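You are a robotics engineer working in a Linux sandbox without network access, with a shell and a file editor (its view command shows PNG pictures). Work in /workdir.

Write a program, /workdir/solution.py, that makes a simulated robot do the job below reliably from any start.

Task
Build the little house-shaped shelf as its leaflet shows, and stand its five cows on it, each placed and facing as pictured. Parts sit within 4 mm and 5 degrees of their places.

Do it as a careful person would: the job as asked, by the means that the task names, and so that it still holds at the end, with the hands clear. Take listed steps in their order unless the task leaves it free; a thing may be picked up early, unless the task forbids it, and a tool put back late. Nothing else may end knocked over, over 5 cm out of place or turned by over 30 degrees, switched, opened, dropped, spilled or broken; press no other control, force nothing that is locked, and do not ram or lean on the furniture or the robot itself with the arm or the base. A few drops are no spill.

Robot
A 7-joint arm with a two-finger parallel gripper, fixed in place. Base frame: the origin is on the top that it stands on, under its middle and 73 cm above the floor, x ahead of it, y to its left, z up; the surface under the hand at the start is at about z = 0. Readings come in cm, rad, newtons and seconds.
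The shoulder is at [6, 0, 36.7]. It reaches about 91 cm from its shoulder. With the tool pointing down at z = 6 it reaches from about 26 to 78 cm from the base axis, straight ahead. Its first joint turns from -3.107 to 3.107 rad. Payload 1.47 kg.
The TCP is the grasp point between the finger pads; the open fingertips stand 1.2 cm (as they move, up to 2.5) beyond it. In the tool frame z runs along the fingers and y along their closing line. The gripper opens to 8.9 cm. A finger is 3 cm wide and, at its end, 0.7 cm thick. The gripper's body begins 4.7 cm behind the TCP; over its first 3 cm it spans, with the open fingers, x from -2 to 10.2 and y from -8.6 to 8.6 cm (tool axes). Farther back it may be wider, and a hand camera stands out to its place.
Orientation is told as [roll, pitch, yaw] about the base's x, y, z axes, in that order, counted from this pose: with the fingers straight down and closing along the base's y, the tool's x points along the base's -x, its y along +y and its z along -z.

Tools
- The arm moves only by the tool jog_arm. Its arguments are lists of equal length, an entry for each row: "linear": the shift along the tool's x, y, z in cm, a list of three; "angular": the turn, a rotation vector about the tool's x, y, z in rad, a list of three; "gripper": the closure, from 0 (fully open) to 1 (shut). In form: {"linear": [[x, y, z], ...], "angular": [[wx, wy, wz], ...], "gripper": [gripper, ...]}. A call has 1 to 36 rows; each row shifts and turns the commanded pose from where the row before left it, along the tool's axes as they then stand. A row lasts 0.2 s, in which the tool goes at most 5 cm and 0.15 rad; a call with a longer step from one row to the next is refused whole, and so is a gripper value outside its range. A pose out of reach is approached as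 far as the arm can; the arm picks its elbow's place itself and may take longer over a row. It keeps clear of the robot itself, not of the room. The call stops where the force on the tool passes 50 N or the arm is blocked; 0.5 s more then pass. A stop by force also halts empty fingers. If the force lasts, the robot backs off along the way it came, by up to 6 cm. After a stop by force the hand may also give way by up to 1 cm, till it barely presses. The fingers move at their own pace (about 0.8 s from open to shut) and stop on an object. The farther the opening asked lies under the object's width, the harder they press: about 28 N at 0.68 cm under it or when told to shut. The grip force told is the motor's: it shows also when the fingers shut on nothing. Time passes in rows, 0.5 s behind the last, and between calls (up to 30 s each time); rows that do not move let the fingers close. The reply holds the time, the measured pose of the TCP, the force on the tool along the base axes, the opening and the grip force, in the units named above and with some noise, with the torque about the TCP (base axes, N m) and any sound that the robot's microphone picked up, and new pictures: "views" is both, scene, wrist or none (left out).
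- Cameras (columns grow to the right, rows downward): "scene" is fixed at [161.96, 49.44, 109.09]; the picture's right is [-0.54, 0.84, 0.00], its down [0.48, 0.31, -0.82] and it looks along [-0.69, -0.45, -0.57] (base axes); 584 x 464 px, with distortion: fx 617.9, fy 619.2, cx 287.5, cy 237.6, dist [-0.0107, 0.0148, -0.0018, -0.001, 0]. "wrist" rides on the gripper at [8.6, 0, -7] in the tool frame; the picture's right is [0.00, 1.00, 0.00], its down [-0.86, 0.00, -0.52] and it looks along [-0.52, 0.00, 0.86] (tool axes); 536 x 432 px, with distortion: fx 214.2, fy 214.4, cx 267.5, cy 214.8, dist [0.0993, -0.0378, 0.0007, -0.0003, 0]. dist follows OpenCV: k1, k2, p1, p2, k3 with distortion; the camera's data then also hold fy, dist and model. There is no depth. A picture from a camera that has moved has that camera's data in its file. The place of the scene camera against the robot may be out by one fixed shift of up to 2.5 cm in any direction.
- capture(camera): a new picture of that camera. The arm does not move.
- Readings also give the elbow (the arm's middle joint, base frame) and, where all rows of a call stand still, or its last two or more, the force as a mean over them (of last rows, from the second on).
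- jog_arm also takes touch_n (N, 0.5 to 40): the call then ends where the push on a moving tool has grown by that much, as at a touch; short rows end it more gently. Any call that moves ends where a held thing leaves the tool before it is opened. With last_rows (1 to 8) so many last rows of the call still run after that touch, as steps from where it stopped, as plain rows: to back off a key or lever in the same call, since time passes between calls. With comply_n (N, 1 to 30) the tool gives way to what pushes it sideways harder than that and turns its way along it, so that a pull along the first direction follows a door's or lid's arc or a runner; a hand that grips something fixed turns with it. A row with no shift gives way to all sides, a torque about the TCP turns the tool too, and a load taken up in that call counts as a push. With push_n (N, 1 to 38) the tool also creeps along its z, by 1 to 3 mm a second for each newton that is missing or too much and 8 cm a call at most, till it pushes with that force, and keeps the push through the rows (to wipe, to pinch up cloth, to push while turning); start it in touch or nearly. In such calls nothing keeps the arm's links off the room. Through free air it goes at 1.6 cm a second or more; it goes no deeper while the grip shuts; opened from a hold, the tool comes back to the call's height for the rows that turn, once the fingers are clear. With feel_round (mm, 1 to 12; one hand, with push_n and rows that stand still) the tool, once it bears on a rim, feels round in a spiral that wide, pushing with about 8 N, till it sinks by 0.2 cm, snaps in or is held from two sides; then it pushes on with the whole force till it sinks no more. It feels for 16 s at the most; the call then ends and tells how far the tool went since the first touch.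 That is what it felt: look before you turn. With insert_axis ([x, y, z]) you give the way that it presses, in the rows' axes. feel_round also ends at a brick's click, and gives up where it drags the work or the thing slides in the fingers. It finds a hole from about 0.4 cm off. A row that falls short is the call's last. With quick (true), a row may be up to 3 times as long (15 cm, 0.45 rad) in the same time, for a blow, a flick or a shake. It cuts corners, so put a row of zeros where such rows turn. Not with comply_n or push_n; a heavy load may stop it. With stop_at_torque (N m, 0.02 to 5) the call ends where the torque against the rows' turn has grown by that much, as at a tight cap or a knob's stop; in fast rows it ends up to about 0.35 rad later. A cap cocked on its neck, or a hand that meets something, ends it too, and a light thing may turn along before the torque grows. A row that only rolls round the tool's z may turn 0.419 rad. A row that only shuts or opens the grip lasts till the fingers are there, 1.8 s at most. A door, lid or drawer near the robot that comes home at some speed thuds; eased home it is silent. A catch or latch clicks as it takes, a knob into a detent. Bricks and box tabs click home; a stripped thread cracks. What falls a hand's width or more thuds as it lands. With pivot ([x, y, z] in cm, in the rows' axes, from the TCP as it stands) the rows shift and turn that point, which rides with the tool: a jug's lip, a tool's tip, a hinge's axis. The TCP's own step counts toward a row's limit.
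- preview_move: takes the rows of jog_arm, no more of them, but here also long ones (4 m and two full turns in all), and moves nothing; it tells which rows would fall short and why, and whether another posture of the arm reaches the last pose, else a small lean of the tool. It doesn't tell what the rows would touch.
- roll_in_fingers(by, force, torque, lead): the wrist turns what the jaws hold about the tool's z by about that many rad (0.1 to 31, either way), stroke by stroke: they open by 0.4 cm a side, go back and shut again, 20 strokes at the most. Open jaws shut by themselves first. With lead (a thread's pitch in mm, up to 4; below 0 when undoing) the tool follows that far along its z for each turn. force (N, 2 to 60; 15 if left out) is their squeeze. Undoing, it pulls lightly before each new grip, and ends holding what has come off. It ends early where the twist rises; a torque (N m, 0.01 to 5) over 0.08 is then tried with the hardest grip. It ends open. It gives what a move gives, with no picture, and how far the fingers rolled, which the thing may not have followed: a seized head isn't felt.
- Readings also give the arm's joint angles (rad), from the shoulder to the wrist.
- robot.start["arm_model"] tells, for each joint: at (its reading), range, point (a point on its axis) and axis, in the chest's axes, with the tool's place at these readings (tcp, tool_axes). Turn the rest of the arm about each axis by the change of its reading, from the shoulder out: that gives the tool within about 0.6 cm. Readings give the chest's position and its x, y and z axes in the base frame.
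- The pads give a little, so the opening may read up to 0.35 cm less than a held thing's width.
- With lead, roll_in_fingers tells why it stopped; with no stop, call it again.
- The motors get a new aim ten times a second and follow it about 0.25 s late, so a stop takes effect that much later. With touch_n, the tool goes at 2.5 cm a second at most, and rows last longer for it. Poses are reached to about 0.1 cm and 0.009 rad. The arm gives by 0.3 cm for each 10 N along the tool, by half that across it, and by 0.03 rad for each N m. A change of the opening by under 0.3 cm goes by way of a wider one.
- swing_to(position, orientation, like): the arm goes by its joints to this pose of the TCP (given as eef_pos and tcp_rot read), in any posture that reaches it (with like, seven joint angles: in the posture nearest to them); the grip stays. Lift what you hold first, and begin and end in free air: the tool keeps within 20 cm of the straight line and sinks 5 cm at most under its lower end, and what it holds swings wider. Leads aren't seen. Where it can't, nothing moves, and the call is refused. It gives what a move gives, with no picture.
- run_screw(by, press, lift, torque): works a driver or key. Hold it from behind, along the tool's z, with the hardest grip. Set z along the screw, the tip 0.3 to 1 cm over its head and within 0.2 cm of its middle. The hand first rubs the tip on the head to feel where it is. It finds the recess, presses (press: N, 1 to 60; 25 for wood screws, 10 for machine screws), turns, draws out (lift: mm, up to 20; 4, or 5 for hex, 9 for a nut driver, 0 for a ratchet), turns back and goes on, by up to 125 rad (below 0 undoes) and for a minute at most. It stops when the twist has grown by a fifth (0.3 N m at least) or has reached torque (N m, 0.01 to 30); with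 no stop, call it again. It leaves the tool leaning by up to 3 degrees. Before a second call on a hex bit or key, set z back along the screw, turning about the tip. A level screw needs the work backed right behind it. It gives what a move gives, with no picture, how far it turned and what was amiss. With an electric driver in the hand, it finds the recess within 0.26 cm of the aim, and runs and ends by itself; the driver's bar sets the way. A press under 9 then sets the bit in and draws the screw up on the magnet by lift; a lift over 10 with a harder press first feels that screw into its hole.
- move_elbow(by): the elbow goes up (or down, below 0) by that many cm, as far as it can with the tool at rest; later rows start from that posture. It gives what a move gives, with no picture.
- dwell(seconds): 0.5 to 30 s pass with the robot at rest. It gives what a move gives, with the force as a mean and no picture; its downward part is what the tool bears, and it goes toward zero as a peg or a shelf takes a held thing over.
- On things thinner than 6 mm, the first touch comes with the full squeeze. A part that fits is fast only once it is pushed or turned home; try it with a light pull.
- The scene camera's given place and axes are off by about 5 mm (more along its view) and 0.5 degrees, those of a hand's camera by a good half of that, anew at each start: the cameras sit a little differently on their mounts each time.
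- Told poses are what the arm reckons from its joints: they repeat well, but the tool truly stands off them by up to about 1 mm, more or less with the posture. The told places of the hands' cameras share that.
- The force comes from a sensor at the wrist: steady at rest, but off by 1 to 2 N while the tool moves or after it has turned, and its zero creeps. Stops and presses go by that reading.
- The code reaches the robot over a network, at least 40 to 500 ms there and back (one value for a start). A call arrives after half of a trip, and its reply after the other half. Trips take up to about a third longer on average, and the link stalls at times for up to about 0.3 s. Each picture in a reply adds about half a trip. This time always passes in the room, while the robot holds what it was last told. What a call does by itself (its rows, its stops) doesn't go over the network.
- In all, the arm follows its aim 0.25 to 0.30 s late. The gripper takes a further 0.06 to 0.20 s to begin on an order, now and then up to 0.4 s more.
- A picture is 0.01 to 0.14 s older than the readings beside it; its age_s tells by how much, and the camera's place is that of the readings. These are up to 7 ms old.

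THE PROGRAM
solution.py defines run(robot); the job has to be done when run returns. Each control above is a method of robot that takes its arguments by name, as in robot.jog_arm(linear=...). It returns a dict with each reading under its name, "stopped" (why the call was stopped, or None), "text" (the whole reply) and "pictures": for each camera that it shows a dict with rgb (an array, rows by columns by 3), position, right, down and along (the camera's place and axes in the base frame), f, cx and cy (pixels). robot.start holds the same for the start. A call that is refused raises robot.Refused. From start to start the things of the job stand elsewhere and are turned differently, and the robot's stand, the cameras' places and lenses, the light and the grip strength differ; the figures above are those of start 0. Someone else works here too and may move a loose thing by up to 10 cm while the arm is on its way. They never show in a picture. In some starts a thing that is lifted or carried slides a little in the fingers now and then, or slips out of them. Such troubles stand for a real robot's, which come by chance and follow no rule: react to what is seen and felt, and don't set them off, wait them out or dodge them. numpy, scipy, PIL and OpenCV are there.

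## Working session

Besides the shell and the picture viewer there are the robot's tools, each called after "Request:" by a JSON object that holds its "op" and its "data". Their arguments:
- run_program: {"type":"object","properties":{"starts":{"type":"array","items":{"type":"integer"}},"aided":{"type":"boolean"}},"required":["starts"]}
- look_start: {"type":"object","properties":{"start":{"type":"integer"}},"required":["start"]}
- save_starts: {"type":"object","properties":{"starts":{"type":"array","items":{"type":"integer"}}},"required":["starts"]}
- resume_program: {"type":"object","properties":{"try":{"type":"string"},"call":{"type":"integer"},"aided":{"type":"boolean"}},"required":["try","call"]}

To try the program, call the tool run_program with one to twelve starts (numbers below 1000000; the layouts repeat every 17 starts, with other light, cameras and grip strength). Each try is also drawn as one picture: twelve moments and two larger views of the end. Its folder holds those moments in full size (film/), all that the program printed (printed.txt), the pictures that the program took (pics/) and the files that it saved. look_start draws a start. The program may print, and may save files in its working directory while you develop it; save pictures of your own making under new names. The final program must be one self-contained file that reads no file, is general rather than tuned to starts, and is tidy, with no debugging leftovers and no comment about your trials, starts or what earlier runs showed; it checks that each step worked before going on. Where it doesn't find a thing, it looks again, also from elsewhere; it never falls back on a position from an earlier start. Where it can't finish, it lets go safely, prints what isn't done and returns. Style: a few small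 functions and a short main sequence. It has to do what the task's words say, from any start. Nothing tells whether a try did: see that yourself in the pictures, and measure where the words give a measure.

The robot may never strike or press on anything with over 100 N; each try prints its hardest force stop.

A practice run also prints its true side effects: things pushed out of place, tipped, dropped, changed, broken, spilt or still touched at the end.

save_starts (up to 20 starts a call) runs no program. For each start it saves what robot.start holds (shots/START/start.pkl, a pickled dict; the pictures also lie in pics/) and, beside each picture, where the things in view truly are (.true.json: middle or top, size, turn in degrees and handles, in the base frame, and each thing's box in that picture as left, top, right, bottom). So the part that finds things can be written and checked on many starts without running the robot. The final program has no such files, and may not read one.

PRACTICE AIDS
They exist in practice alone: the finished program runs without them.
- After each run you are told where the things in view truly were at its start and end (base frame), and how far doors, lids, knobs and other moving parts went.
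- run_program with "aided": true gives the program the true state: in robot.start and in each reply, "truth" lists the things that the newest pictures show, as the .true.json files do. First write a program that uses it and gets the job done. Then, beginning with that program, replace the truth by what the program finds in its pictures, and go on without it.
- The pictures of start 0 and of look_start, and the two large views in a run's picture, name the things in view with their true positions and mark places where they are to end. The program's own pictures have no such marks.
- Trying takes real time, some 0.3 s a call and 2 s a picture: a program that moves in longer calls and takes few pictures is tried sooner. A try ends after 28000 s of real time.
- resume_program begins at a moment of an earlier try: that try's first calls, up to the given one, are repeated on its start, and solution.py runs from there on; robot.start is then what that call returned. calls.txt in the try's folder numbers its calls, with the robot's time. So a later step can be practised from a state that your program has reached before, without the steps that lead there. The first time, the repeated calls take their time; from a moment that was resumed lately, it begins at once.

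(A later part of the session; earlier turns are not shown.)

```bash
cd /workdir; cat src/d_bench.py
```

```text
# ---------------------------------------------------------------- the work table

CELL = 0.2
SURE = 0.45


class Part:
    """A thing on the table. Once it is mounted, home is its pose on the plinth."""

    def __init__(self, kind):
        self.kind, self.place, self.home, self.astray = kind, None, None, False

    @property
    def points(self):
        return apply(self.place, self.kind.skin)


def cells(points):
    return tuple(np.moveaxis(np.clip(np.int32(points[..., :2] / CELL + 600), 0, 1199), -1, 0))


def height_map(points, margin):
    """How high some points stand over each cell of the table, widened by the margin and raised by a bit less."""
    heights = np.zeros((1200, 1200), np.float32)
    np.maximum.at(heights, cells(points), np.float32(points[:, 2] + margin - 0.45))
    return cv2.dilate(heights, cv2.getStructuringElement(cv2.MORPH_ELLIPSE, (2 * round(margin / CELL) + 1,) * 2))


def above(heights, place, body):
    """Whether all points of a body at that place stay above the height map."""
    return all((points[:, 2] > heights[cells(points)]).all() for points in (apply(place, body[::stride]) for stride in (37, 1)))


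def way_out(tool, height):
    """The shift that raises the tool by that height without moving it across its pads."""
    way = (0, 0, 1) - tool[2, 1] * tool[:3, 1]
    return pose(*way * height / max(way[2], 0.3))


def outward(point):
    """The direction, in degrees, from the shoulder to a point."""
    return np.degrees(np.arctan2(point[1], point[0] - 6))


class Bench:
    """Keeps track of where the parts are, and moves the hand among them."""

    def __init__(self, robot):
        self.arm, self.mount = Arm(robot), np.zeros(6)
        self.parts = [Part(kind) for kind in (PLINTH, LEAFLET, ROOF, TOP, SHELF, SIDE, SIDE, SLAT, SLAT, SLAT,
                                              YELLOW, PINK, BROWN, WHITE, BLACK)]
        self.plinth, self.leaflet = self.parts[:2]
        self.fixtures, self.racks, self.bare = skin(ROBOT_STAND, 0.4), [], None
        self.held, self.grasp, self.in_hand, self.escape = None, None, None, pose()

    def others(self, *left_out):
        return [part for part in self.parts if part.place is not None and part not in (self.held, *left_out)]

    def house(self):
        return [part for part in self.parts if part.home is not None]

    def loose(self):
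        return [part for part in self.others(self.plinth, self.leaflet) if part.home is None]

    def undone(self):
        return [step for step in STEPS if not any(part.home is step.homes[0] for part in self.parts)]

    def move(self, part, place):
        """Notes a part's new place. Boards that look alike from both faces count as face up."""
        part.place = place @ OVER if part.kind in (SLAT, SHELF, TOP) and place[2, 2] < 0 else place
        for member in self.house() if part is self.plinth else ():
            member.place = place @ member.home

    def is_home(self, part, tolerance):
        """Counts the part as mounted if it is that close to where a step wants it."""
        for step in self.undone():
            homes = step.homes[:1] if part.kind.is_cow else step.homes
            if step.kind is part.kind and any(near(self.plinth.place @ home, part.place, tolerance, 14 * tolerance) for home in homes):
                part.place, part.home, part.astray = self.plinth.place @ homes[0], homes[0], False
        return part.home is not None

    def heights(self, margin, left_out=()):
        return height_map(np.vstack([self.fixtures] + [part.points for part in self.others(*left_out)]), margin)

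    def can_reach(self, tools, openings, heights):
        """Which poses of the tool are clear of everything and in reach, also from a little above."""
        tools, openings = np.array(tools), np.broadcast_to(openings, len(tools))
        good = np.array([tool[2, 2] < 0.2 and above(heights, tool, hand) and above(heights, way_out(tool, 4) @ tool, hand[::3])
                         for tool, hand in zip(tools, map(hand_skin, openings))], bool)
        if good.any():
            postures, reached = self.arm.solve(tools[good])
            good[good] = reached & self.arm.solve(up(4, tools[good]), postures)[1]
        return good

    def travel_over(self, goal, opening=None):
        """Goes up and across to above the goal, no higher than the things in between demand."""
        arm, heights, self.escape = self.arm, np.maximum(self.heights(2.2), 1.5), pose()
        body = np.vstack([hand_skin(arm.opening), hand_skin(opening or arm.opening)])[::3]
        if self.held:
            body = np.vstack([body, apply(self.in_hand, self.held.kind.skin[::5])])
        lifts = np.array([pose(z=z) for z in range(40)])
        rise, fall = arm.solve(lifts @ arm.aim, arm.joints)[0], arm.solve(lifts @ goal, arm.solve([goal])[0][0])[0]
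        for level in range(0, 56, 2):
            i, j = np.int32(np.clip([level - arm.aim[2, 3], level - goal[2, 3]], 0, 39))
            path = arm.forward(np.linspace(rise[i], fall[j], 60))[0]
            if all(above(heights, tool, body) for tool in path):
                arm.go(path[0] if i else arm.aim, 2.5)
                if opening:
                    arm.open(opening)
                return arm.swing(rise[i], fall[j])
        raise Setback("there is no free way for the hand")

    def travel(self, goal, opening=None):
        self.travel_over(goal, opening)
        self.arm.go(goal, 2.5)

    def view(self):
        arm = self.arm
        arm.rows([arm.aim], views="wrist")
        view = View(arm.reply["pictures"]["wrist"], self.mount)
        view.robot = view.silhouette(hand_solids(arm.opening)[:8], arm.tool, 4) | view.silhouette(ROBOT_STAND[:1], pose(), 2)
        view.robot[355:] = True
        return view

    def look_from(self, tools):
        """A picture from the first of these poses of the tool that the hand gets to."""
        for tool in compress(tools, self.can_reach(tools, self.arm.opening, self.heights(2.8))):
            with suppress(Setback):
                self.travel(tool)
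                return self.view()
        raise Setback("there is no place to look from")

    def look_at(self, point, distance, bearing, leans):
        """A picture of a point from about that far. The hand leans toward the bearing, and the camera is on its other side."""
        return self.look_from([pose(*point, bearing + turn, lean) @ pose(z=distance + back) @ DOWN
                               for back, turn, lean in product((0, 6, 14, 25), (0, 25, -25, 60, -60, 120, -120), leans)])

    def look_at_house(self, point, distance, *slants):
        """Pictures of a point in the house. A slant tells how far the hand is turned from the front, and how far it leans that way."""
        front = np.degrees(np.arctan2(*-self.plinth.place[1::-1, 1]))
        return [self.look_at(apply(self.plinth.place, [point])[0], distance, front + side, (lean, lean - 10, lean + 10)) for side, lean in slants]

    def overview(self, middle):
        """Pictures of the whole table around a point, from high above."""
        return [self.look_from([pose(6, yaw=outward(middle) + turn) @ pose(reach, 0, 41, 180, 26) @ DOWN for reach in (42, 36)])
                for turn in (-50, -20, 10, 40)]

    def sights(self, views, *parts):
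        """Pairs each view with how far it sees past the other parts. It sees nothing where they look alike."""
        result = []
        for view in views:
            limit = np.float32(~view.robot) * FAR
            for other in set(self.parts) - set(parts):
                if other.place is not None:
                    depths = view.depths(other.kind, self.arm.tool @ self.in_hand if other is self.held else other.place)
                    alike = other.kind.colours == parts[0].kind.colours or other.kind.is_cow and parts[0].kind.is_cow
                    limit = np.minimum(limit, depths * (depths == FAR) if alike else depths)
            result.append((view, limit))
        return result

    def quarry(self, part, views):
        """A part's shape and the sights to fit it to. The plinth and the green boards on it are seen as one."""
        frame = [member for member in self.house() if part is self.plinth and member.kind.colours == PLINTH.colours]
        solids = PLINTH.solids + [apply(member.home, solid) for member in frame for solid in member.kind.solids]
        kind = Kind("house", PLINTH.colours, solids, PLINTH.rests, cuts=PLINTH.cuts[min(len(frame), 2):]) if frame else part.kind
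        return kind, self.sights(views, part, *frame)

    def find(self, part, views, middle, radius, fallen=False):
        """Searches the views for a part, notes its place and tells whether it is there. A fallen part may lie on other things."""
        kind, sights = self.quarry(part, views)
        match, known = best(search(kind, sights, middle, radius, fallen)), [part.place] * (part.place is not None)
        if fallen:
            guesses = [*free_guesses(kind, sights, middle, radius), *known] + [match.place] * (match.place is not None)
            other = best(refine(kind, guess, sights, FREE) for guess in guesses)
            match = other if merit(other) > merit(match) + 0.08 else match
        elif known:
            unmoved = refine(kind, part.place, sights)
            match = unmoved if merit(unmoved) > min(merit(match) - 0.05, 0.7) else match
        if match.quality > SURE and match.in_view > 0.3:
            self.move(part, match.place)
            return True
        return False

    def check(self, part, views, play=RESTING):
        """Fits a part that should be close to its noted place."""
        return refine(part.kind, part.place, self.sights(views, part), play)

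    def follow_plinth(self, views):
        """The house slides easily, so each picture of it updates its place."""
        plinth, (kind, sights) = self.plinth, self.quarry(self.plinth, views)
        match = track(kind, plinth.place, sights, (0.1, 0.1, 0.001, 0.001, 0.001, 0.01), plinth.place,
                      [pose(x, y) for x, y in product((-1.2, 0, 1.2), repeat=2)], (4, 2, 2))
        if match.quality > SURE:
            self.move(plinth, match.place)
        elif match.in_view > 0.15:
            plinth.astray = True
            raise Mishap("the plinth is not where it was")

    def notice_changes(self, view):
        """Follows the loose parts near the hand that the view shows to have moved."""
        for part in self.loose():
            if near(part.place, self.arm.tool, 25, 181):
                match = self.check(part, [view])
                if match.quality < SURE / 2 and match.in_view > 0.5:
                    self.find(part, [view], part.place[:3, 3], 12)

    def seek(self, part, middle, views=()):
        """Looks for a part from three sides of a point, and moves on to what looks most like it till it is found."""
        tried, seen = [], []
        while middle is not None and len(tried) < 5:
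            close = [self.look_at(middle, 16, outward(middle) + side, (-8, 5, 20, 35)) for side in (70, 180, -70)]
            if self.find(part, [*close, *views], middle, 10, part is not self.plinth):
                part.astray = False
                return
            tried.append(middle)
            seen += close + (self.overview(tried[0]) if len(tried) == 2 else [])
            hint = best(match for match in search(*self.quarry(part, seen), tried[0], 25 * min(len(tried), 3), True)
                        if norm(match.place[:3, 3] - tried, axis=1).min() > 5 and norm(match.place[:3, 3]) < 95).place
            middle = None if hint is None else hint[:3, 3]
        raise Setback(f"the {part.kind.name} is nowhere to be seen")

    def take_stock(self):
        """Checks the house from the front, and finds the parts that have gone astray."""
        views = self.look_at_house((0, 0, 9), 18, (160, -35), (200, -25))
        if self.plinth.astray:
            self.seek(self.plinth, self.plinth.place[:3, 3], views)
        self.follow_plinth(views)
        for part in self.house():
            match = self.check(part, views, SEATED)
            if match.in_view > 0.4 and not (match.quality > SURE / 2 and near(match.place, part.place, 0.6, 10)):
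                part.home, part.astray = None, True
        for part in self.loose():
            if part.astray:
                self.seek(part, part.place[:3, 3], views)
                self.is_home(part, 0.4)


def kit_middle(robot):
    """Where the fixed camera shows the green parts."""
    scene = View(robot.start["pictures"]["scene"], np.zeros(6))
    ground = np.array(box(range(-85, 86), range(-85, 86), [1]))
    green = ground[(sample(scene.coloured(PLINTH.colours), scene.project(ground)) > 0.9) & (norm(ground, axis=1) < 85)]
    return np.median(green, axis=0) if len(green) > 50 else np.array(robot.start["eef_pos"])


def bare_table(bench, views):
    """Points of the table, between the robot and the kit's outermost parts, where no foreign thing lies."""
    frame = bench.leaflet.place
    kit = apply(inv(frame), np.vstack([part.points for part in bench.loose()]))
    front = min(kit[:, 0].min(), inv(frame)[0, 3])
    points = apply(frame, box(np.arange(front, kit[:, 0].max()), np.arange(kit[:, 1].min(), kit[:, 1].max()), [0]))
    foreign = Kind("foreign thing", {"roof": 1, "blue": 1, "black": 1, "green": 1}, [], [])
    return points[colour_share(foreign, points, bench.sights(views, Part(foreign))) < 0.5, :2]


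def survey(bench):
    """Finds the plinth, calibrates the hand camera on it, and finds everything else."""
    arm, plinth, leaflet, middle = bench.arm, bench.plinth, bench.leaflet, kit_middle(bench.arm.robot)
    arm.go(up(41 - arm.aim[2, 3], arm.aim), 3)
    views = bench.overview(middle)
    leaflet.place = best(search(*bench.quarry(leaflet, views), middle, 50)).place
    if leaflet.place is None:
        raise Setback("the leaflet is nowhere to be seen")
    bench.fixtures = np.vstack([bench.fixtures, apply(leaflet.place, skin(WALL, 0.5))])
    if not bench.find(plinth, views, middle, 50):
        bench.seek(plinth, middle)
    for side, distance, lean in ((80, 18, 35), (160, 14, 0), (230, 14, 30), (310, 18, 5)):
        views.append(bench.look_at(plinth.place[:3, 3], distance, outward(middle) + side, (lean, 15)))
    sights = bench.sights(views, plinth)
    plinth.place = refine(PLINTH, plinth.place, sights, calibrate=True).place
    plinth.place = best(refine(PLINTH, plinth.place @ pose(yaw=yaw), sights) for yaw in (0, 180)).place
    for part in [part for part in bench.parts[2:] if not bench.find(part, views, plinth.place[:3, 3], 60)]:
        bench.seek(part, plinth.place[:3, 3])
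    bench.racks = [(part.kind, part.place) for part in bench.parts if part.kind in (SIDE, SLAT)]
    bench.bare = cKDTree(bare_table(bench, views[:4]))
```

```bash
cd /workdir; cat src/d_plan.py src/e_skill.py; cat dev/hook.py; cat mk.sh
```

```text
# ---------------------------------------------------------------- planning

PLAY_AT_PICKING, PLAY_AT_RELEASE = 1.2, 0.5
ROOMY, TIGHT = 1.2, 0.4

Approach = namedtuple("Approach", "grasp risk blockers")
Move = namedtuple("Move", "part grasp home parking")


def gap(some, others):
    """How far apart two sets of points are, seen from above."""
    return cKDTree(some[::5, :2]).query(others[::5, :2], distance_upper_bound=5)[0].min()


def room_in_house(bench, tool, width):
    """How far the opened hand, at this pose in the plinth's frame, stays from what is built so far."""
    house = np.vstack([PLINTH.skin] + [apply(member.home, member.kind.skin) for member in bench.house()])
    return room(tool, width + PLAY_AT_RELEASE, house)


def ways_to_mount(bench, step):
    """For each grasp with which the hand fits into the house as it now stands, the home to take the part to."""
    ways = [(grasp, home) for grasp, home in product(step.kind.firm, step.homes)
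            if room_in_house(bench, home @ grasp.tool, grasp.width) > step.fit.room]
    heights = bench.heights(1, [bench.plinth, *bench.house()])
    for shift in (pose(), pose(*step.fit.lead_in)):
        tools = [bench.plinth.place @ shift @ home @ grasp.tool for grasp, home in ways]
        ways = list(compress(ways, bench.can_reach(tools, 6, heights)))
    return dict(reversed(ways))


def takes(bench, options, places, heights, play=PLAY_AT_PICKING):
    """For each of these grasps and each place of a part, whether the hand gets there."""
    tools = [place @ grasp.tool for grasp, place in product(options, places)]
    return bench.can_reach(tools, np.repeat([grasp.width + play for grasp in options], len(places)), heights).reshape(len(options), len(places))


def parking_places(bench, part):
    """Free places on the battens and on the table where a part can be put down, the best first."""
    places = [place @ pose(yaw=yaw) for (kind, place), yaw in product(bench.racks, (0, 180))
              if kind is part.kind and all(gap(apply(place, kind.skin), other.points) > 0.8 for other in bench.others(part))]
    taken = [other.points for other in bench.others(part)] + [apply(place, kind.skin) for kind, place in bench.racks]
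    taken = cKDTree(np.vstack([bench.fixtures, *taken])[::3, :2])
    spots = np.array([spot for spot in bench.bare.data[::7] if 26 < norm(spot) < 74])
    spots = spots[np.argsort(0.05 * norm(spots - part.place[:2, 3], axis=1) - np.minimum(taken.query(spots)[0], 12))]
    spots = np.delete(spots, cKDTree(spots).query_pairs(2, output_type="ndarray")[:, 1], axis=0)

    def is_free(place):
        points = apply(place, part.kind.skin[::20])[:, :2]
        return bench.bare.query(points)[0].max() < 1.5 and taken.query(points, distance_upper_bound=3)[0].min() > 2.2

    for rest in part.kind.rests:
        if apply(rest, part.kind.skin)[:, 2].min() < 0.5:
            places += islice(filter(is_free, (pose(*spot, 0, yaw) @ rest for spot, yaw in product(spots[:60], range(0, 360, 30)))), 200)
    return places


def parking_move(bench, part, options, places):
    """A move that takes the part, with one of the grasps, to the first of the places that the hand gets to; or None."""
    for margin in (ROOMY, TIGHT):
        heights = bench.heights(margin, [part])
        for grasp in options:
            for place in compress(places, takes(bench, [grasp], places, heights, PLAY_AT_RELEASE)[0]):
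                return Move(part, grasp, None, place)
    return None


def approaches(bench, part):
    """For each grasp that only loose parts could hinder: the grasp, its risk, and the parts in its way."""
    loose = [other for other in bench.loose() if other is not part and near(part.place, other.place, 35, 181)]
    maps = {other: height_map(other.points, TIGHT) for other in loose}
    on_top = [other for other in loose if other.place[2, 3] > part.place[2, 3] and gap(part.points, other.points) < 0.05]
    roomy = bench.heights(ROOMY, [part])
    for grasp in compress(part.kind.grasps, takes(bench, part.kind.grasps, [part.place], bench.heights(TIGHT, bench.loose()))):
        tool, hand = part.place @ grasp.tool, hand_skin(grasp.width + PLAY_AT_PICKING)
        blockers = [other for other in loose if other in on_top or not above(maps[other], tool, hand)]
        yield Approach(grasp, grasp.doubt + 0.4 * (not above(roomy, tool, hand)) + len(blockers), blockers)


def clear_away(bench, part, hand, failed, depth=2):
    """A move that helps to get a part out of the way of the hand, given as points; or None."""
    hand = hand[hand[:, 2] < part.points[:, 2].max() + 2]
    places = [place for place in parking_places(bench, part) if gap(hand, apply(place, part.kind.probes)) > 4]
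    for grasp, _, blockers in sorted(approaches(bench, part), key=lambda way: way.risk + 0.5 * failed.count(way.grasp))[:12]:
        move = parking_move(bench, part, [grasp], places)
        if move and blockers:
            move = depth and clear_away(bench, blockers[0], np.vstack([hand, hand_at(part, grasp)]), failed, depth - 1)
        if move:
            return move
    return None


def dragging_move(bench, part):
    """A move that draws a lying part, under the shut fingertips, toward open table and into easy reach; or None."""
    heights, tops = bench.heights(TIGHT, [part]), height_map(part.points, 0.45)
    others = np.vstack([bench.fixtures] + [other.points for other in bench.others(part)])
    others = cKDTree(others[::3, :2])

    def trouble(shift):
        points = apply(shift @ part.place, part.kind.probes)[:, :2]
        return (np.maximum(0, 3 - others.query(points)[0]) ** 2 + 0.2 * np.maximum(0, abs(norm(points, axis=1) - 50) - 15)).mean()

    shifts = sorted((pose(*apply(pose(yaw=yaw), [(length, 0, 0)])[0]) for yaw, length in product(range(0, 360, 20), (4, 8))), key=trouble)
    spots = [(*spot[:2], tops[cells(spot)]) for spot in apply(part.place, box((0, 3, -3, 6, -6), (0, 1.5, -1.5), [0]))]
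    for shift, spot in product(shifts[:6], [spot for spot in spots if 0 < spot[2] < 6]):
        tools = [pose(*spot, outward(spot) + 180 + side) @ grasp.tool
                 for lean, side in product((0, 30, 50), (0, 45, -45, 90, -90)) for grasp in grasps(0, [(0, 0.1)], [lean])]
        for tool in compress(tools, bench.can_reach(tools, 0, heights) & bench.can_reach(shift @ tools, 0, heights)):
            return Move(part, Grasp(inv(part.place) @ tool, 0, 0), None, shift @ part.place)
    return None


def hand_at(part, grasp):
    return apply(part.place @ grasp.tool, hand_skin(grasp.width))


def plan(bench, step, failed):
    """The next move toward a step: the part goes home, or to where it is easier to take, or one in its way is put aside."""
    ways = ways_to_mount(bench, step)

    @cache
    def handy_places(part, stops):
        """Where to put the part down, so that it gets home with so many stops on the way."""
        places, heights, onward = parking_places(bench, part), bench.heights(ROOMY, [part]), list(ways)
        if stops > 1:
            onward = takes(bench, part.kind.grasps, handy_places(part, 1)[:30], heights, PLAY_AT_RELEASE).any(axis=1)
            onward = list(compress(part.kind.grasps, onward))
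        return list(compress(places, takes(bench, [grasp for grasp in onward if failed.count(grasp) < 2], places, heights).any(axis=0)))

    options = [(risk + 0.9 * stops + 0.5 * failed.count(grasp) + 1e-4 * step.kind.grasps.index(grasp), part, grasp, blockers, stops)
               for part in bench.loose() if part.kind is step.kind
               for grasp, risk, blockers in approaches(bench, part) for stops in ((0,) if grasp in ways else (1, 2))]
    for _, part, grasp, blockers, stops in sorted(options, key=lambda option: option[0]):
        move = parking_move(bench, part, [grasp], handy_places(part, stops)) if stops else Move(part, grasp, ways[grasp], None)
        if move and blockers:
            move = clear_away(bench, blockers[0], hand_at(part, grasp), failed)
        if move:
            return move
    for part in bench.loose():
        if part.kind is step.kind and ways and (move := dragging_move(bench, part)):
            return move
    raise Setback(f"the hand cannot get at the {step.kind.name}")


# ---------------------------------------------------------------- handling

SLIPS = [pose(x, 0, z, pitch=pitch) for x, z in ((0, 0), (0.6, 0.6), (-0.6, 0.6)) for pitch in range(-20, 21, 5)]


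def approach(bench, part, grasp, opening):
    """Goes to just over the part and makes sure that it is still there. Returns the shift from the grasp up to there."""
    planned, tool = part.place, part.place @ grasp.tool
    under = part.points[norm(part.points[:, :2] - tool[:2, 3], axis=1) < 6]
    hover = way_out(tool, under[:, 2].max() + 1.5 - hand_at(part, grasp)[:, 2].min())
    bench.travel(hover @ tool, opening)
    view = bench.view()
    bench.notice_changes(view)
    part.astray = not bench.find(part, [view], planned[:3, 3], 12) or not near(planned, part.place, 1, 10)
    if part.astray:
        raise Mishap(f"the {part.kind.name} is not where it was")
    return hover


def grip(bench, part, grasp, hover):
    """Comes in from the side of the shift hover and shuts the fingers on the part."""
    arm, tool = bench.arm, part.place @ grasp.tool
    arm.go(hover @ tool)
    part.astray, bench.escape = True, hover
    if arm.line(tool, 0.4, touch_n=6) and not near(arm.tool, tool, 0.3, 2):
        raise Setback(f"the fingers met something beside the {part.kind.name}")
    arm.open(0)
    if abs(arm.opening - grasp.width) > 0.5 + grasp.doubt:
        raise Setback(f"the {part.kind.name} is not properly between the fingers")
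    if not part.kind.is_cow:
        part.place = bench.check(part, [bench.view()]).place
    bench.held, bench.grasp, bench.in_hand, arm.held_width = part, grasp, inv(arm.tool) @ part.place, arm.opening


def pick(bench, part, grasp):
    grip(bench, part, grasp, approach(bench, part, grasp, grasp.width + PLAY_AT_PICKING))
    bench.arm.go(up(3, bench.arm.aim), 0.6)


def drag(bench, part, grasp, place):
    """Presses the shut fingertips lightly on a part and draws it along the table."""
    arm, hover = bench.arm, approach(bench, part, grasp, 6)
    arm.open(0)
    part.astray, bench.escape = True, hover
    if not arm.line(up(-1, part.place @ grasp.tool), 0.08, touch_n=4):
        raise Setback(f"the fingers missed the {part.kind.name}")
    arm.line(pose(*(place - part.place)[:2, 3]) @ arm.aim, 0.4, touch_n=15)
    arm.go(hover @ arm.aim, 0.5)


def measure_hold(bench, view):
    """Notes how the part now sits in the fingers. It pivots between the pads far more readily than it slides."""
    part, tool = bench.held, bench.arm.tool
    match = track(part.kind, tool @ bench.in_hand, bench.sights([view], part), (0.02, 0.01, 0.02, 0.004, 0.03, 0.004),
                  tool @ pose(z=1.7), SLIPS, (2, 2))
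    if match.quality < SURE / 2:
        raise Setback(f"the {part.kind.name} has shifted too far in the fingers")
    bench.in_hand = inv(tool) @ match.place


def let_go(bench, away):
    """Opens the fingers a little and takes them off the part by the given shift."""
    arm, part = bench.arm, bench.held
    part.place, bench.held = arm.tool @ bench.in_hand, None
    arm.open(max(bench.grasp.width, arm.held_width or 0) + PLAY_AT_RELEASE)
    arm.go(away @ arm.aim, 0.5)


def park(bench, place):
    """Puts the held part down."""
    arm, part, tool = bench.arm, bench.held, place @ bench.grasp.tool
    bench.travel(up(4, tool))
    arm.line(tool, 0.25, touch_n=5)
    let_go(bench, way_out(tool, 5))
    part.place = place
    part.astray = not bench.find(part, [bench.view()], place[:3, 3], 8) or not near(place, part.place, 1.5, 20)


class Fitting:
    """Takes the held part to its home on the plinth."""

    def __init__(self, bench, step, home):
        self.bench, self.arm, self.part, self.grasp = bench, bench.arm, bench.held, bench.grasp
        self.fit, self.upright, self.home = step.fit, step.homes[0], home
        lead = apply(inv(self.fit.axes) @ home, self.part.kind.skin)[:, 2]
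        self.tip = np.r_[self.part.kind.skin[lead < lead.min() + 0.05].mean(axis=0), 1]

    @property
    def axes(self):
        """The fit's axes, at the place where the part's tip is to end."""
        return self.bench.plinth.place @ pose(*(self.home @ self.tip)[:3]) @ self.fit.axes

    @property
    def position(self):
        """Where the part's tip is in those axes."""
        return (inv(self.axes) @ self.arm.tool @ self.bench.in_hand @ self.tip)[:3]

    def shift(self, way):
        return pose(*self.axes[:3, :3] @ way)

    def tool_for(self, position):
        return self.shift(position) @ self.bench.plinth.place @ self.home @ inv(self.bench.in_hand)

    def look(self):
        view = self.bench.view()
        if not self.part.kind.is_cow:
            measure_hold(self.bench, view)
        self.bench.follow_plinth([view])
        if room_in_house(self.bench, self.home @ inv(self.bench.in_hand), self.grasp.width) < self.fit.room - 0.25:
            raise Setback(f"as the {self.part.kind.name} now sits in the fingers, the hand does not fit into the house")

    def carry(self):
        self.bench.travel_over(self.tool_for(self.fit.lead_in))
        self.look()
        goal = self.tool_for(self.fit.lead_in)
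        self.arm.go(up(max(0, self.arm.aim[2, 3] - goal[2, 3]), goal))
        self.arm.go(goal)
        self.bench.escape = self.shift((0, 0, self.fit.depth + 1))
        self.arm.go(self.tool_for((0, 0, self.fit.depth + 1)), touch_n=10)
        self.look()

    def steer(self, position):
        """Brings the tip to a position, making up for what the arm falls short."""
        self.arm.go(self.tool_for(position), 0.3)
        for _ in range(3):
            if norm((position - self.position)[:2]) > 0.025:
                self.arm.go(self.shift(0.6 * (position - self.position)) @ self.arm.aim)

    def push(self, height, pace):
        """Goes straight in, down to that height or a touch."""
        self.arm.line(self.shift((0, 0, height - self.position[2])) @ self.arm.aim, pace, touch_n=4)

    def engage(self):
        """Tries spot after spot till the part goes in. Dragging it over the rim would take the plinth along."""
        depth = self.fit.depth
        for n in range(30):
            self.steer(apply(pose(yaw=137.5 * n), [(self.fit.stride * max(0, n - 1) ** 0.5, 0, depth + 0.25)])[0])
            before = self.bench.plinth.place
            self.push(depth - min(depth / 2, 1.2), 0.06)
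            height = self.position[2]
            if self.fit is GROOVES:
                self.bench.follow_plinth([self.bench.view()])
            if height < depth - 0.45 and near(before, self.bench.plinth.place, 0.3, 2):
                return
            self.arm.go(self.shift((0, 0, depth + 0.5 - self.position[2])) @ self.arm.aim, 0.3)
            self.look()
        raise Setback(f"the {self.part.kind.name} does not go in")

    def seat(self):
        """Takes the part the rest of the way and lets go. The shelf is pushed with a loose grip so that it cannot bind."""
        if self.fit is GROOVES:
            self.push(min(2.2, self.position[2]), 0.15)
            self.arm.open(self.grasp.width + PLAY_AT_RELEASE)
            self.bench.in_hand = inv(self.arm.tool) @ self.shift((0, 0, PLAY_AT_RELEASE / 2)) @ self.arm.tool @ self.bench.in_hand
            self.bench.follow_plinth([self.bench.view()])
        self.push(0 if self.fit is GROOVES else -0.1, 0.1)
        self.left = self.position[2]
        self.bench.escape = self.shift(SLOT.lead_in) if self.fit is SLOT else pose(z=4)
        let_go(self.bench, self.bench.escape)

    def sits(self, tolerance):
        """Measures where the part has come to rest."""
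        bench, part = self.bench, self.part
        views = bench.look_at_house(self.home[:3, 3], 14, (0, 0), (0, -25)) if part.kind.is_cow else [bench.view()]
        bench.follow_plinth(views)
        part.place = bench.plinth.place @ self.upright if part.kind.is_cow else self.shift((0, 0, self.left)) @ bench.plinth.place @ self.home
        match = bench.check(part, views, SEATED)
        if match.quality < SURE:
            raise Setback(f"the {part.kind.name} did not stay where it was put")
        part.place = match.place
        return bench.is_home(part, tolerance)

    def run(self):
        """Fits the part, looks at how it sits, and takes a board again to set it right if need be."""
        self.carry()
        if self.fit.depth:
            self.engage()
        for tolerance in (0.3, 0.35, 0.4):
            self.seat()
            if self.sits(tolerance) or self.part.kind.is_cow:
                return
            grip(self.bench, self.part, self.grasp, self.bench.escape)
            self.bench.escape = self.shift((0, 0, self.fit.depth + 1))
            self.steer((0, 0, max(0.3, self.position[2])))
        raise Setback(f"the {self.part.kind.name} does not sit right")


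# ---------------------------------------------------------------- the job

def free_hand(bench):
    """After a setback: puts down what the fingers still hold, or else opens them, and backs off."""
    arm, part = bench.arm, bench.held
    holding = part is not None and arm.opening > 0.3
    arm.open(0 if holding else arm.opening + PLAY_AT_RELEASE * (arm.closure == 1))
    arm.line(bench.escape @ arm.aim, 0.4)
    bench.escape = pose()
    if holding and arm.opening > 0.3:
        arm.held_width = arm.opening
        move = parking_move(bench, part, [bench.grasp], parking_places(bench, part))
        park(bench, move.parking if move else part.place)
    elif part:
        part.place, bench.held = pose(*(arm.tool @ bench.in_hand)[:2, 3]) @ part.kind.rests[0], None


def perform(bench, step, move):
    if not move.grasp.width:
        return drag(bench, move.part, move.grasp, move.parking)
    pick(bench, move.part, move.grasp)
    if move.home is None:
        return park(bench, move.parking)
    Fitting(bench, step, move.home).run()


def build(bench):
    """Works on the first step that is not done, till a last look finds them all done."""
    failed, shaken = [], False
    for _ in range(80):
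        move = None
        try:
            if shaken:
                free_hand(bench)
            if shaken or not bench.undone() or any(part.astray for part in bench.parts):
                bench.take_stock()
            if not bench.undone():
                return
            shaken, move = False, plan(bench, bench.undone()[0], failed)
            perform(bench, bench.undone()[0], move)
        except (Setback, bench.arm.robot.Refused) as trouble:
            print("Setback:", trouble)
            failed.append(None if isinstance(trouble, Mishap) or not move else move.grasp)
            shaken = True
            if len(failed) > 20:
                break
    free_hand(bench)


def run(robot):
    bench = Bench(robot)
    try:
        survey(bench)
        build(bench)
    except (Setback, robot.Refused) as trouble:
        print("Setback:", trouble)
    for step in bench.undone():
        print(f"Not done: the {step.kind.name} is not in its place.")


# ================= dev hook
import builtins, pickle, traceback, time
LOG=open('log.txt','w'); np.set_printoptions(suppress=True,linewidth=200)
def print(*a): builtins.print(*a,file=LOG,flush=True)
def fm(v,n=2): return '('+' '.join('%.*f'%(n,x) for x in v)+')'
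def show(A,B): return fm((A-B)[:3,3])+fm(np.degrees(Rotation.from_matrix((A@inv(B))[:3,:3]).as_rotvec()),1)
class Spy:
    def __init__(s,r): s.r=r; s.start=r.start; s.Refused=r.Refused; s.n=0; s.b=None; s.said={}
    def __getattr__(s,name):
        def f(**k):
            r=getattr(s.r,name)(**k); s.n+=1; b=s.b
            if 'eef_pos' in r:
                F=np.array(r['wrist_force'])@(b.plinth.place[:3,:3] if b.plinth.place is not None else np.eye(3))
                print('    #%d'%s.n,name[:3],len(k.get('linear',())),' '.join(f'{a[:5]}={v}' for a,v in k.items() if a not in('linear','angular','gripper','position','orientation','like','insert_axis')),'t%.0f'%r['clock'],fm(r['eef_pos']),'F'+fm(F,1),'w',r['width'],r['grasp_force'],'q'+fm(r['joint angles'],1),(r['stopped'] or '').split(': the force on the tool changed')[0],[l for l in r['text'].split('\n') if l[:5] not in('clock','eef_p','tcp_r','wrist','mean ','momen','width','grasp','joint','elbow','chest','stopp','')] or '')
            if r.get('pictures'):
                pickle.dump((r,[(p.place,p.home) for p in b.parts],b.mount,b.parts.index(b.held) if b.held else None,b.in_hand,[(p.kind.name) for p in b.parts]),open('r%03d.pkl'%s.n,'wb'))
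                tr=r.get('truth') or []; P=[t for t in tr if t['name']=='green plinth']
                for t in tr if P and b.plinth.place is not None else []:
                    c=(np.array(t['centre'])-P[0]['centre'])@b.plinth.place[:3,:3]+(0,0,1.1)
                    if abs(c[0])<11 and abs(c[1])<5:
                        m=(fm(c,1) if t is not P[0] else fm(t['centre'],1),(t['yaw']-P[0]['yaw']+45)%90-45,t['tilt']); key=(t['name'],round(c[0]/4))
                        if s.said.get(key)!=m: print('      TRUE',t['name'],*m); s.said[key]=m
            return r
        return f
def wrap(o,name,after):
    f=o[name] if isinstance(o,dict) else getattr(o,name)
    def g(*a,**k):
        r=f(*a,**k); after(r,*a,**k); return r
    o.__setitem__(name,g) if isinstance(o,dict) else setattr(o,name,g)
wrap(Bench,'__init__',lambda r,b,robot:setattr(robot,'b',b))
wrap(globals(),'survey',lambda r,b:print('SURVEY',b.mount.round(4),[(p.kind.name[:5],fm(p.place[:3,3],1)) for p in b.parts]))
wrap(Bench,'check',lambda m,b,p,v,*a,**k:(m.quality<.45<m.in_view or p is b.cur or (a and not near(m.place,p.place,.2,3))) and print('  check#%d'%b.arm.robot.n,p.kind.name[:6],'q%.2f v%.2f c%.2f'%m[1:],show(inv(b.plinth.place)@m.place,inv(b.plinth.place)@p.place)))
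_find=Bench.find
def find_(b,p,v,mid,r,fallen=False):
    old=p.place; ok=_find(b,p,v,mid,r,fallen)
    if b.bare is None and ok: return ok
    m=p.place is not None and refine(b.quarry(p,v)[0],p.place,b.quarry(p,v)[1],SEATED,spans=(2,))
    print('  find#%d'%b.arm.robot.n,p.kind.name[:6],ok,'FALLEN'*fallen,m and 'q%.2f v%.2f'%m[1:3],m and (show(p.place,old) if old is not None and not fallen else fm(p.place[:3,3],1)+fm(Rotation.from_matrix(p.place[:3,:3]).as_euler('ZYX',degrees=True),0)),[(t['centre'],t['yaw'],t['tilt']) for t in b.arm.reply.get('truth',[]) if p.kind.name in t['name'] and (fallen or not ok)] or '')
    return ok
Bench.find=find_
wrap(globals(),'track',lambda m,k,place,*a:(m.quality<.6 or not near(m.place,place,.08,.6)) and print('  track#%d'%SPY[0].n,k.name[:6],'q%.2f v%.2f'%m[1:3],show(inv(SPY[0].b.plinth.place)@m.place,inv(SPY[0].b.plinth.place)@place)))
wrap(globals(),'plan',lambda m,b,s,f:(setattr(b,'cur',m.part),print('PLAN#%d'%b.arm.robot.n,s.kind.name,':',b.parts.index(m.part),'g%d'%m.part.kind.grasps.index(m.grasp) if m.grasp.width else 'DRAG','home' if m.parking is None else 'park'+fm(m.parking[:3,3],0))))
wrap(Fitting,'push',lambda r,f,h,pace:print('  push#%d to %.2f at'%(f.arm.robot.n,h),fm(f.position,3),'TOUCH'*bool(f.arm.reply['stopped'])))
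Bench.cur=None; SPY=[]
_run=run
def run(robot):
    SPY[:]=[Spy(robot)]
    try: _run(SPY[0])
    except Exception: print(traceback.format_exc()); builtins.print(traceback.format_exc()[-300:])
cd /workdir; cat src/*.py dev/hook.py "$@" > solution.py; python -c "import ast;ast.parse(open('solution.py').read())"
```

```bash
cd /workdir; cat dev/sl.sh dev/rg.sh dev/ov.py dev/ed.py; W=900 sh dev/sl.sh runs/015_start4 runs/015_start2
```

```text
# very short log: plans and setbacks
for d in "$@"; do echo "== $d"; grep -e '^PLAN' -e '^Setback' -e '^Not done' -e Error $d/log.txt | sed -e 's/^PLAN//; s/ board//g; s/ cow//g; s/^Setback: \(the \)\?/!/; s/ : /:/; s/ is not in its place.//' | cut -c1-70 | uniq -c | sed 's/^ *1 //; s/^ *\([0-9]*\) /\1x /' | tr '\n' '|' | cut -c1-${W:-1500}; echo; done
# rg.sh 015s0 from to : log between call numbers
awk -v a=$2 -v b=$3 '/^    #/{n=substr($1,2)+0} n>=a&&n<=b' runs/$(echo $1 | sed s/s/_start/)/log.txt | awk -v all=${4:-0} 'all||!/^    #/ || /stopped|\[/' | sed -e 's/; the commanded pose is now the measured one//; s/q([^)]*)//; s/views=wrist/V/; s/stopped in row/st/' -e 's/grooved side board/side/;s/pointed back slat/slat/;s/little //;s/sliding shelf board/shelf/;s/^ *//; s/\([ (-]\)0\.\([0-9]\)/\1.\2/g' | cut -c1-170
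# usage: ov.py out.png dir:n dir:n ...   overlay of the believed outlines
import sys,pickle,glob
exec(''.join(open(f).read() for f in sorted(glob.glob('src/[a-d]_*.py'))))
def state(d,n):
    r,pl,mount,held,inh,names=pickle.load(open(f'{d}/r{int(n):03d}.pkl','rb'))[:6]
    class R: start=pickle.load(open('shots/0/start.pkl','rb'))
    b=Bench(R); b.mount[:]=mount
    if 'eef_pos' in r: b.arm.reply=r; b.arm.aim=b.arm.tool
    for p,(pl_,h) in zip(b.parts,pl): p.place,p.home=pl_,h
    if held is not None: b.held,b.in_hand=b.parts[held],inh
    return b,r
def draw(b,r,S=1.5,lines=True):
    cam='wrist' if 'wrist' in r['pictures'] else 'scene'
    v=View(r['pictures'][cam],b.mount*(cam=='wrist')); im=cv2.resize(r['pictures'][cam]['rgb'][...,::-1],None,fx=S,fy=S,interpolation=cv2.INTER_CUBIC)
    im=np.uint8(255*(im/255)**.75)
    for p in b.parts if lines else []:
        if p.place is None or p.kind is LEAFLET: continue
        pl=b.arm.tool@b.in_hand if p is b.held else p.place
        try: pts,_=v.outline(p.kind.solids,pl)
        except Exception: continue
        for u in (v.project(apply(pl,pts))+.5)*S-.5:
            if abs(u).max()<3000: cv2.circle(im,tuple(np.int32(np.round(u))),1,(0,0,255) if p is b.held else (0,255,255),-1)
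    return im
if __name__=='__main__':
    ims=[]
    for a in sys.argv[2:]:
        d,ns=a.split(':')
        for n in ns.split(','):
            b,r=state('runs/'+d.replace('s','_start'),n.strip('-')); im=draw(b,r,1.2,'-' not in n)[:450]; cv2.putText(im,d+':'+n,(5,20),0,.6,(255,255,255),2); ims.append(im)
    ims=[cv2.resize(i,(643,450)) for i in ims]; c=2 if len(ims)<5 else 3
    while len(ims)%c: ims.append(ims[0]*0)
    cv2.imwrite(sys.argv[1],np.vstack([np.hstack(ims[i:i+c]) for i in range(0,len(ims),c)]))
def sub(f,a,b):
    f='/workdir/'+(f if '/' in f else 'src/'+f); s=open(f).read(); assert s.count(a)==1,(s.count(a),a); open(f,'w').write(s.replace(a,b))
def cut(f,a,z,b):
    f='/workdir/'+(f if '/' in f else 'src/'+f); s=open(f).read(); assert s.count(a)==1,(s.count(a),a); i=s.index(a); j=s.index(z,i+1) if z else len(s); open(f,'w').write(s[:i]+b+s[j:])
== runs/015_start4
#22 side:5 g21 park(73 -17 2)|#38 side:5 g2 home|#62 side:6 g493 park(73 -17 2)|!side is not properly between the fingers|#86 side:6 g496 park(73 -17 2)|!side is not properly between the fingers|#111 side:6 g499 park(73 -17 2)|#127 side:6 g16 park(73 -17 2)|#146 side:6 g0 home|#173 black:14 g0 park(64 1 2)|#193 black:14 g4 home|#221 pink:11 g4 home|!pink is not where it was|#243 pink:11 g4 home|!pink is not where it was|#267 pink:11 g4 home|!pink is not where it was|#291 pink:11 g4 home|!pink is not where it was|#315 pink:11 g4 home|!pink is not where it was|#339 pink:11 g4 home|!pink is not where it was|#363 pink:11 g4 home|!pink is not where it was|#387 pink:11 g4 home|!pink is not where it was|#411 pink:11 g4 home|!pink is not where it was|#435 pink:11 g4 home|!pink is not where it was|#459 pink:11 g4 home|!pink is not where it was|#483 pink:11 g4 home|!pink is not where it was|#507 p

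== runs/015_start2
#24 side:5 g0 home|#57 side:6 g2 park(62 -14 2)|#74 side:6 g0 home|#100 black:14 g0 park(49 -10 2)|!black is not where it was|#124 black:14 g0 park(49 -10 2)|!black is not where it was|#148 black:14 g0 park(49 -10 2)|!part slipped out of the fingers|#190 black:14 DRAG park(38 -12 2)|#215 black:14 DRAG park(38 -12 2)|#240 black:14 DRAG park(38 -12 2)|#265 black:14 DRAG park(38 -12 2)|#290 black:14 DRAG park(39 -12 2)|#315 black:14 DRAG park(40 -12 2)|!black is not where it was|#337 black:14 DRAG park(40 -12 2)|!black is not where it was|#358 black:14 DRAG park(40 -12 2)|!black is not where it was|#379 black:14 DRAG park(40 -12 2)|#403 black:14 DRAG park(40 -12 2)|#428 black:14 DRAG park(40 -12 2)|!black is not where it was|#450 black:14 DRAG park(40 -12 2)|#474 black:14 DRAG park(41 -12 2)|#499 black:14 DRAG park(42 -12 2)|!black is not where it was|#521 black:14 DRAG park(42 -12 2)|#545 
```

```bash
cd /workdir; sh dev/rg.sh 015s4 193 270; echo; sh dev/rg.sh 015s2 100 216
```

```text
find#193 black  True  q0.51 v0.95 (.22 -.01 .00)(.0 .0 .2) 
PLAN#193 black cow : 14 g4 home
check#198 black  q0.59 v1.00 c0.00 (.02 -.01 .00)(.0 -.0 -.1)
find#198 black  True  q0.58 v1.00 (-.02 .01 .00)(-.0 .0 -.1) 
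TRUE black cow (-4.0 -.9 24.2) .0 11
TRUE black cow (-4.1 -.8 5.6) 2.0 11
push#211 to -.10 at (-.151 .013 .065) 
TRUE black cow (-4.2 -.6 4.6) 3.0 0
check#221 black  q0.58 v1.00 c0.00 (-.29 -.04 -.08)(.0 .5 2.4)
PLAN#221 pink cow : 11 g4 home
check#225 pink c q0.26 v1.00 c0.00 (.01 -.08 .00)(.0 .0 .0)
find#225 pink c False  q0.25 v1.00 (.00 .00 .00)(.0 -.0 .0) [([64.1, -36.5, 2.4], 94.0, 0)]
Setback: the pink cow is not where it was
check#233 black  q0.76 v1.00 c0.00 (-.20 -.13 -.05)(-.3 -.3 2.9)
find#243 pink c True FALLEN q0.59 v1.00 (64.2 -36.5 2.4)(94 -0 0) [([64.1, -36.5, 2.4], 94.0, 0)]
PLAN#243 pink cow : 11 g4 home
check#249 pink c q0.28 v1.00 c0.00 (.02 -.12 .00)(-.0 .0 -.1)
find#249 pink c False  q0.25 v1.00 (.00 .00 .00)(.0 .0 -.0) [([64.1, -36.5, 2.4], 94.0, 0)]
Setback: the pink cow is not where it was
check#257 black  q0.72 v1.00 c0.00 (-.22 -.12 -.05)(-.1 -.1 2.3)
find#267 pink c True FALLEN q0.61 v1.00 (64.1 -36.5 2.4)(94 0 0) [([64.1, -36.5, 2.4], 94.0, 0)]
PLAN#267 pink cow : 11 g4 home

TRUE green plinth (40.3 -26.5 1.1) .0 0
TRUE side (8.8 -.5 9.4) .0 0
TRUE side (-8.8 -.4 9.4) .0 0
track#100 house q0.97 v0.12 (-.09 .00 -.00)(-.0 .0 .1)
check#100 side b q0.99 v0.71 c0.51 (.08 .00 -.06)(-.0 -.4 .4)
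PLAN#100 black cow : 14 g0 park(49 -10 2)
check#105 brown  q0.25 v1.00 c0.00 (.03 -.03 -.00)(.0 .0 .3)
check#105 black  q0.43 v1.00 c0.00 (.01 -.00 .00)(.0 .0 .1)
find#105 black  False  q0.41 v1.00 (.00 .00 .00)(.0 .0 -.0) [([35.0, -38.2, 2.4], 90.0, 0)]
Setback: the black cow is not where it was
find#124 black  True FALLEN q0.72 v1.00 (35.0 -38.2 2.4)(90 0 0) [([35.0, -38.2, 2.4], 90.0, 0)]
PLAN#124 black cow : 14 g0 park(49 -10 2)
check#129 brown  q0.16 v1.00 c0.00 (.02 -.01 .00)(-.0 -.0 -.3)
find#129 brown  False  q0.20 v1.00 (.00 .00 .00)(.0 -.0 .0) [([27.9, -38.9, 2.4], 90.0, 0)]
check#129 white  q0.43 v1.00 c0.00 (-.02 -.07 -.00)(-.0 -.0 -1.3)
check#129 black  q0.41 v1.00 c0.00 (-.01 .02 .00)(.0 .0 .3)
find#129 black  False  q0.48 v1.00 (.00 .00 .00)(-.0 .0 -.0) [([35.0, -38.2, 2.4], 90.0, 0)]
Setback: the black cow is not where it was
find#148 black  True FALLEN q0.70 v1.00 (35.0 -38.2 2.4)(90 0 0) [([35.0, -38.2, 2.4], 90.0, 0)]
PLAN#148 black cow : 14 g0 park(49 -10 2)
check#153 brown  q0.21 v1.00 c0.00 (.04 -.04 -.00)(-.0 .0 -.1)
find#153 brown  False  q0.21 v1.00 (.00 .00 .00)(.0 -.0 .0) [([27.9, -38.9, 2.4], 90.0, 0)]
check#153 black  q0.46 v1.00 c0.00 (.01 .04 .00)(.0 .0 .3)
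find#153 black  True  q0.42 v1.00 (.00 -.04 .00)(.0 -.0 .3) 
#160 swi 0  t306 (48.61 -9.94 23.89) F(1.4 -.7 -.8) w .0 22.1   ['heard: thud']
Setback: the part slipped out of the fingers
find#180 black  False FALLEN q0.00 v1.00 (49.2 -9.9 2.4)(0 0 0) [([33.4, -12.0, 1.5], 172.0, 150)]
find#190 black  True FALLEN q0.70 v1.00 (33.6 -12.0 1.7)(172 -27 -166) [([33.4, -12.0, 1.5], 172.0, 150)]
PLAN#190 black cow : 14 DRAG park(38 -12 2)
check#195 black  q0.50 v1.00 c0.00 (-.00 .04 -.00)(.0 .0 1.8)
find#195 black  True  q0.47 v1.00 (.01 -.04 -.00)(-.0 -.0 1.8) 
#197 jog 31 touch=4 t394 (33.62 -12.01 6.74) F(.1 .1 .6) w .0 22.1  st 23 
find#215 black  True FALLEN q0.72 v1.00 (33.7 -12.0 1.7)(173 -27 -166) [([33.5, -12.0, 1.5], 172.0, 150)]
PLAN#215 black cow : 14 DRAG park(38 -12 2)
```

```bash
cd /workdir; rm -f v/a.png; python dev/ov.py v/a.png 015s4:225,225- 015s2:105,195; cat dev/lab.py; cat dev/edg.py
```

```text
# lab.py out dir:n[:x0,y0,w] ...  picture + labels
import sys; A=sys.argv[1:]; __name__='x'
exec(open('dev/ov.py').read()); ims=[]
COL=dict(wood=(90,140,190),green=(0,140,0),slat=(255,160,60),roof=(60,0,160),black=(0,0,0),white=(255,255,255),pink=(255,0,255),brown=(0,40,100),yellow=(0,220,220),blue=(255,0,0))
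for a in A[1:]:
    d,n,*c=a.split(':'); b,r=state('runs/'+d.replace('s','_start'),n); b.arm.rows=lambda *a,**k:None; v=b.view()
    x,y,w=map(int,c[0].split(',')) if c else (0,0,536); S=(slice(y,y+w*2//3),slice(x,x+w))
    C=np.uint8([COL[e[0]] for e in PALETTE])
    ims.append(np.vstack([cv2.resize(i[S],(480,320),interpolation=0) for i in (np.uint8(255*(r['pictures']['wrist']['rgb'][...,::-1]/255)**.7),C[v.label])]))
cv2.imwrite(A[0],np.hstack(ims))
# edg.py dir:n:part ... edges at the believed pose (red point, green found, blue none)
import sys; A=sys.argv[1:]; __name__='x'
exec(open('dev/ov.py').read()); ims=[]
for a in A:
    d,n,i=a.split(':'); b,r=state('runs/'+d.replace('s','_start'),n); p=b.parts[int(i)]; b.arm.rows=lambda *a,**k:None; v=b.view()
    pl=b.arm.tool@b.in_hand if p is b.held else p.place
    e=v.edges(p.kind,pl,b.sights([v],p)[0][1],4); u=v.project(apply(pl,e.points)); c=(u.min(0)+u.max(0))/2; S=520/np.ptp(u,axis=0).max()
    M=np.array([[S,0,200-S*c[0]],[0,S,300-S*c[1]]]); im=cv2.warpAffine(r['pictures']['wrist']['rgb'][...,::-1].copy(),M,(400,600),flags=cv2.INTER_CUBIC); im=np.uint8(255*(im/255)**.7)
    for q,f in zip(u*S+M[:,2],e.found*S+M[:,2]):
        cv2.circle(im,tuple(np.int32(q)),2,(255,0,0) if np.isnan(f[0]) else (0,0,255),-1)
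        if not np.isnan(f[0]): cv2.circle(im,tuple(np.int32(f)),1,(0,255,0),-1)
    ims.append(im)
cv2.imwrite('v/a.png',np.hstack(ims))
```

View /workdir/v/a.png

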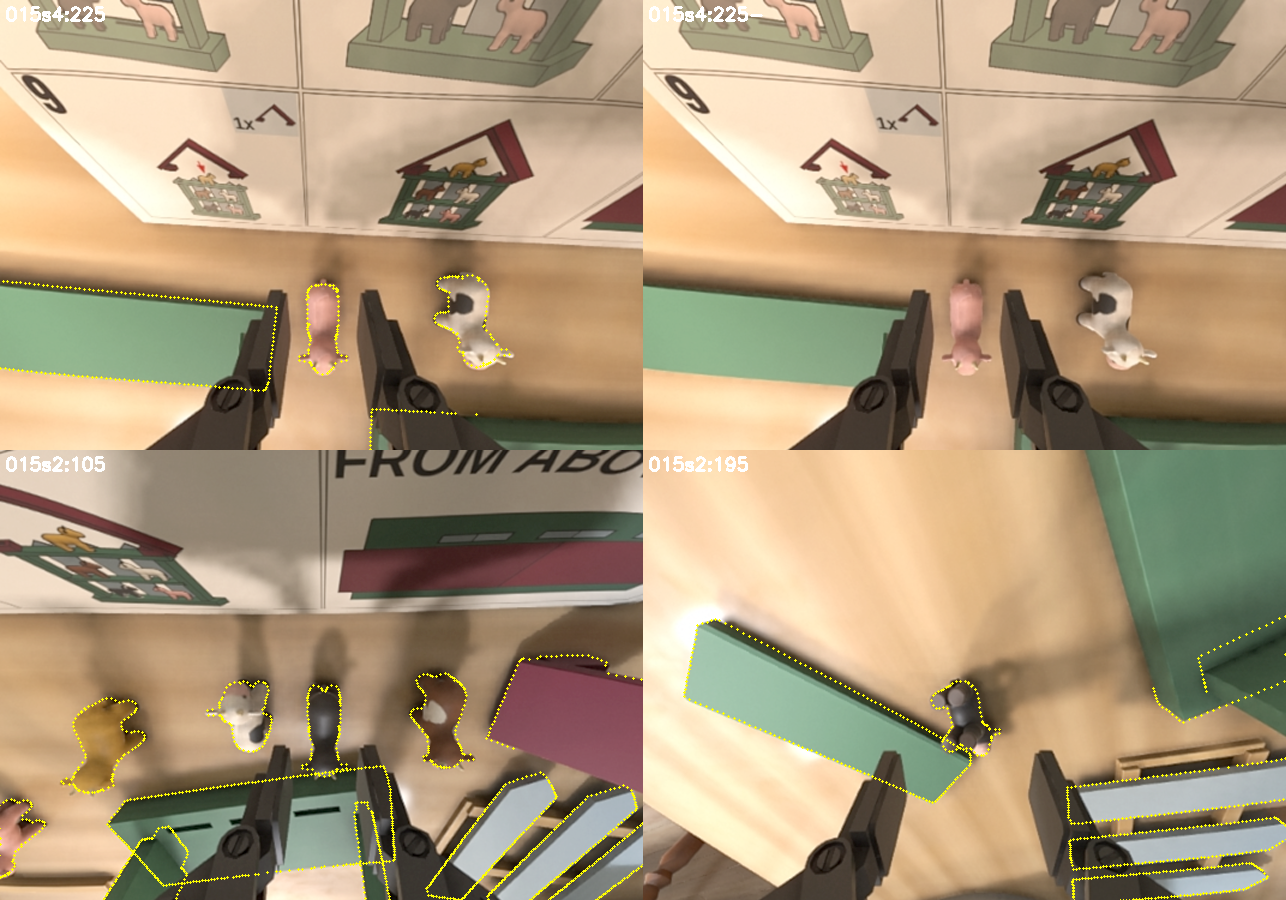

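```bash
cd /workdir; rm -f v/a.png; python dev/lab.py v/a.png 015s4:225:200,210,200 015s2:105:30,150,420 015s2:195:190,160,150
```

```text
(no output)
```

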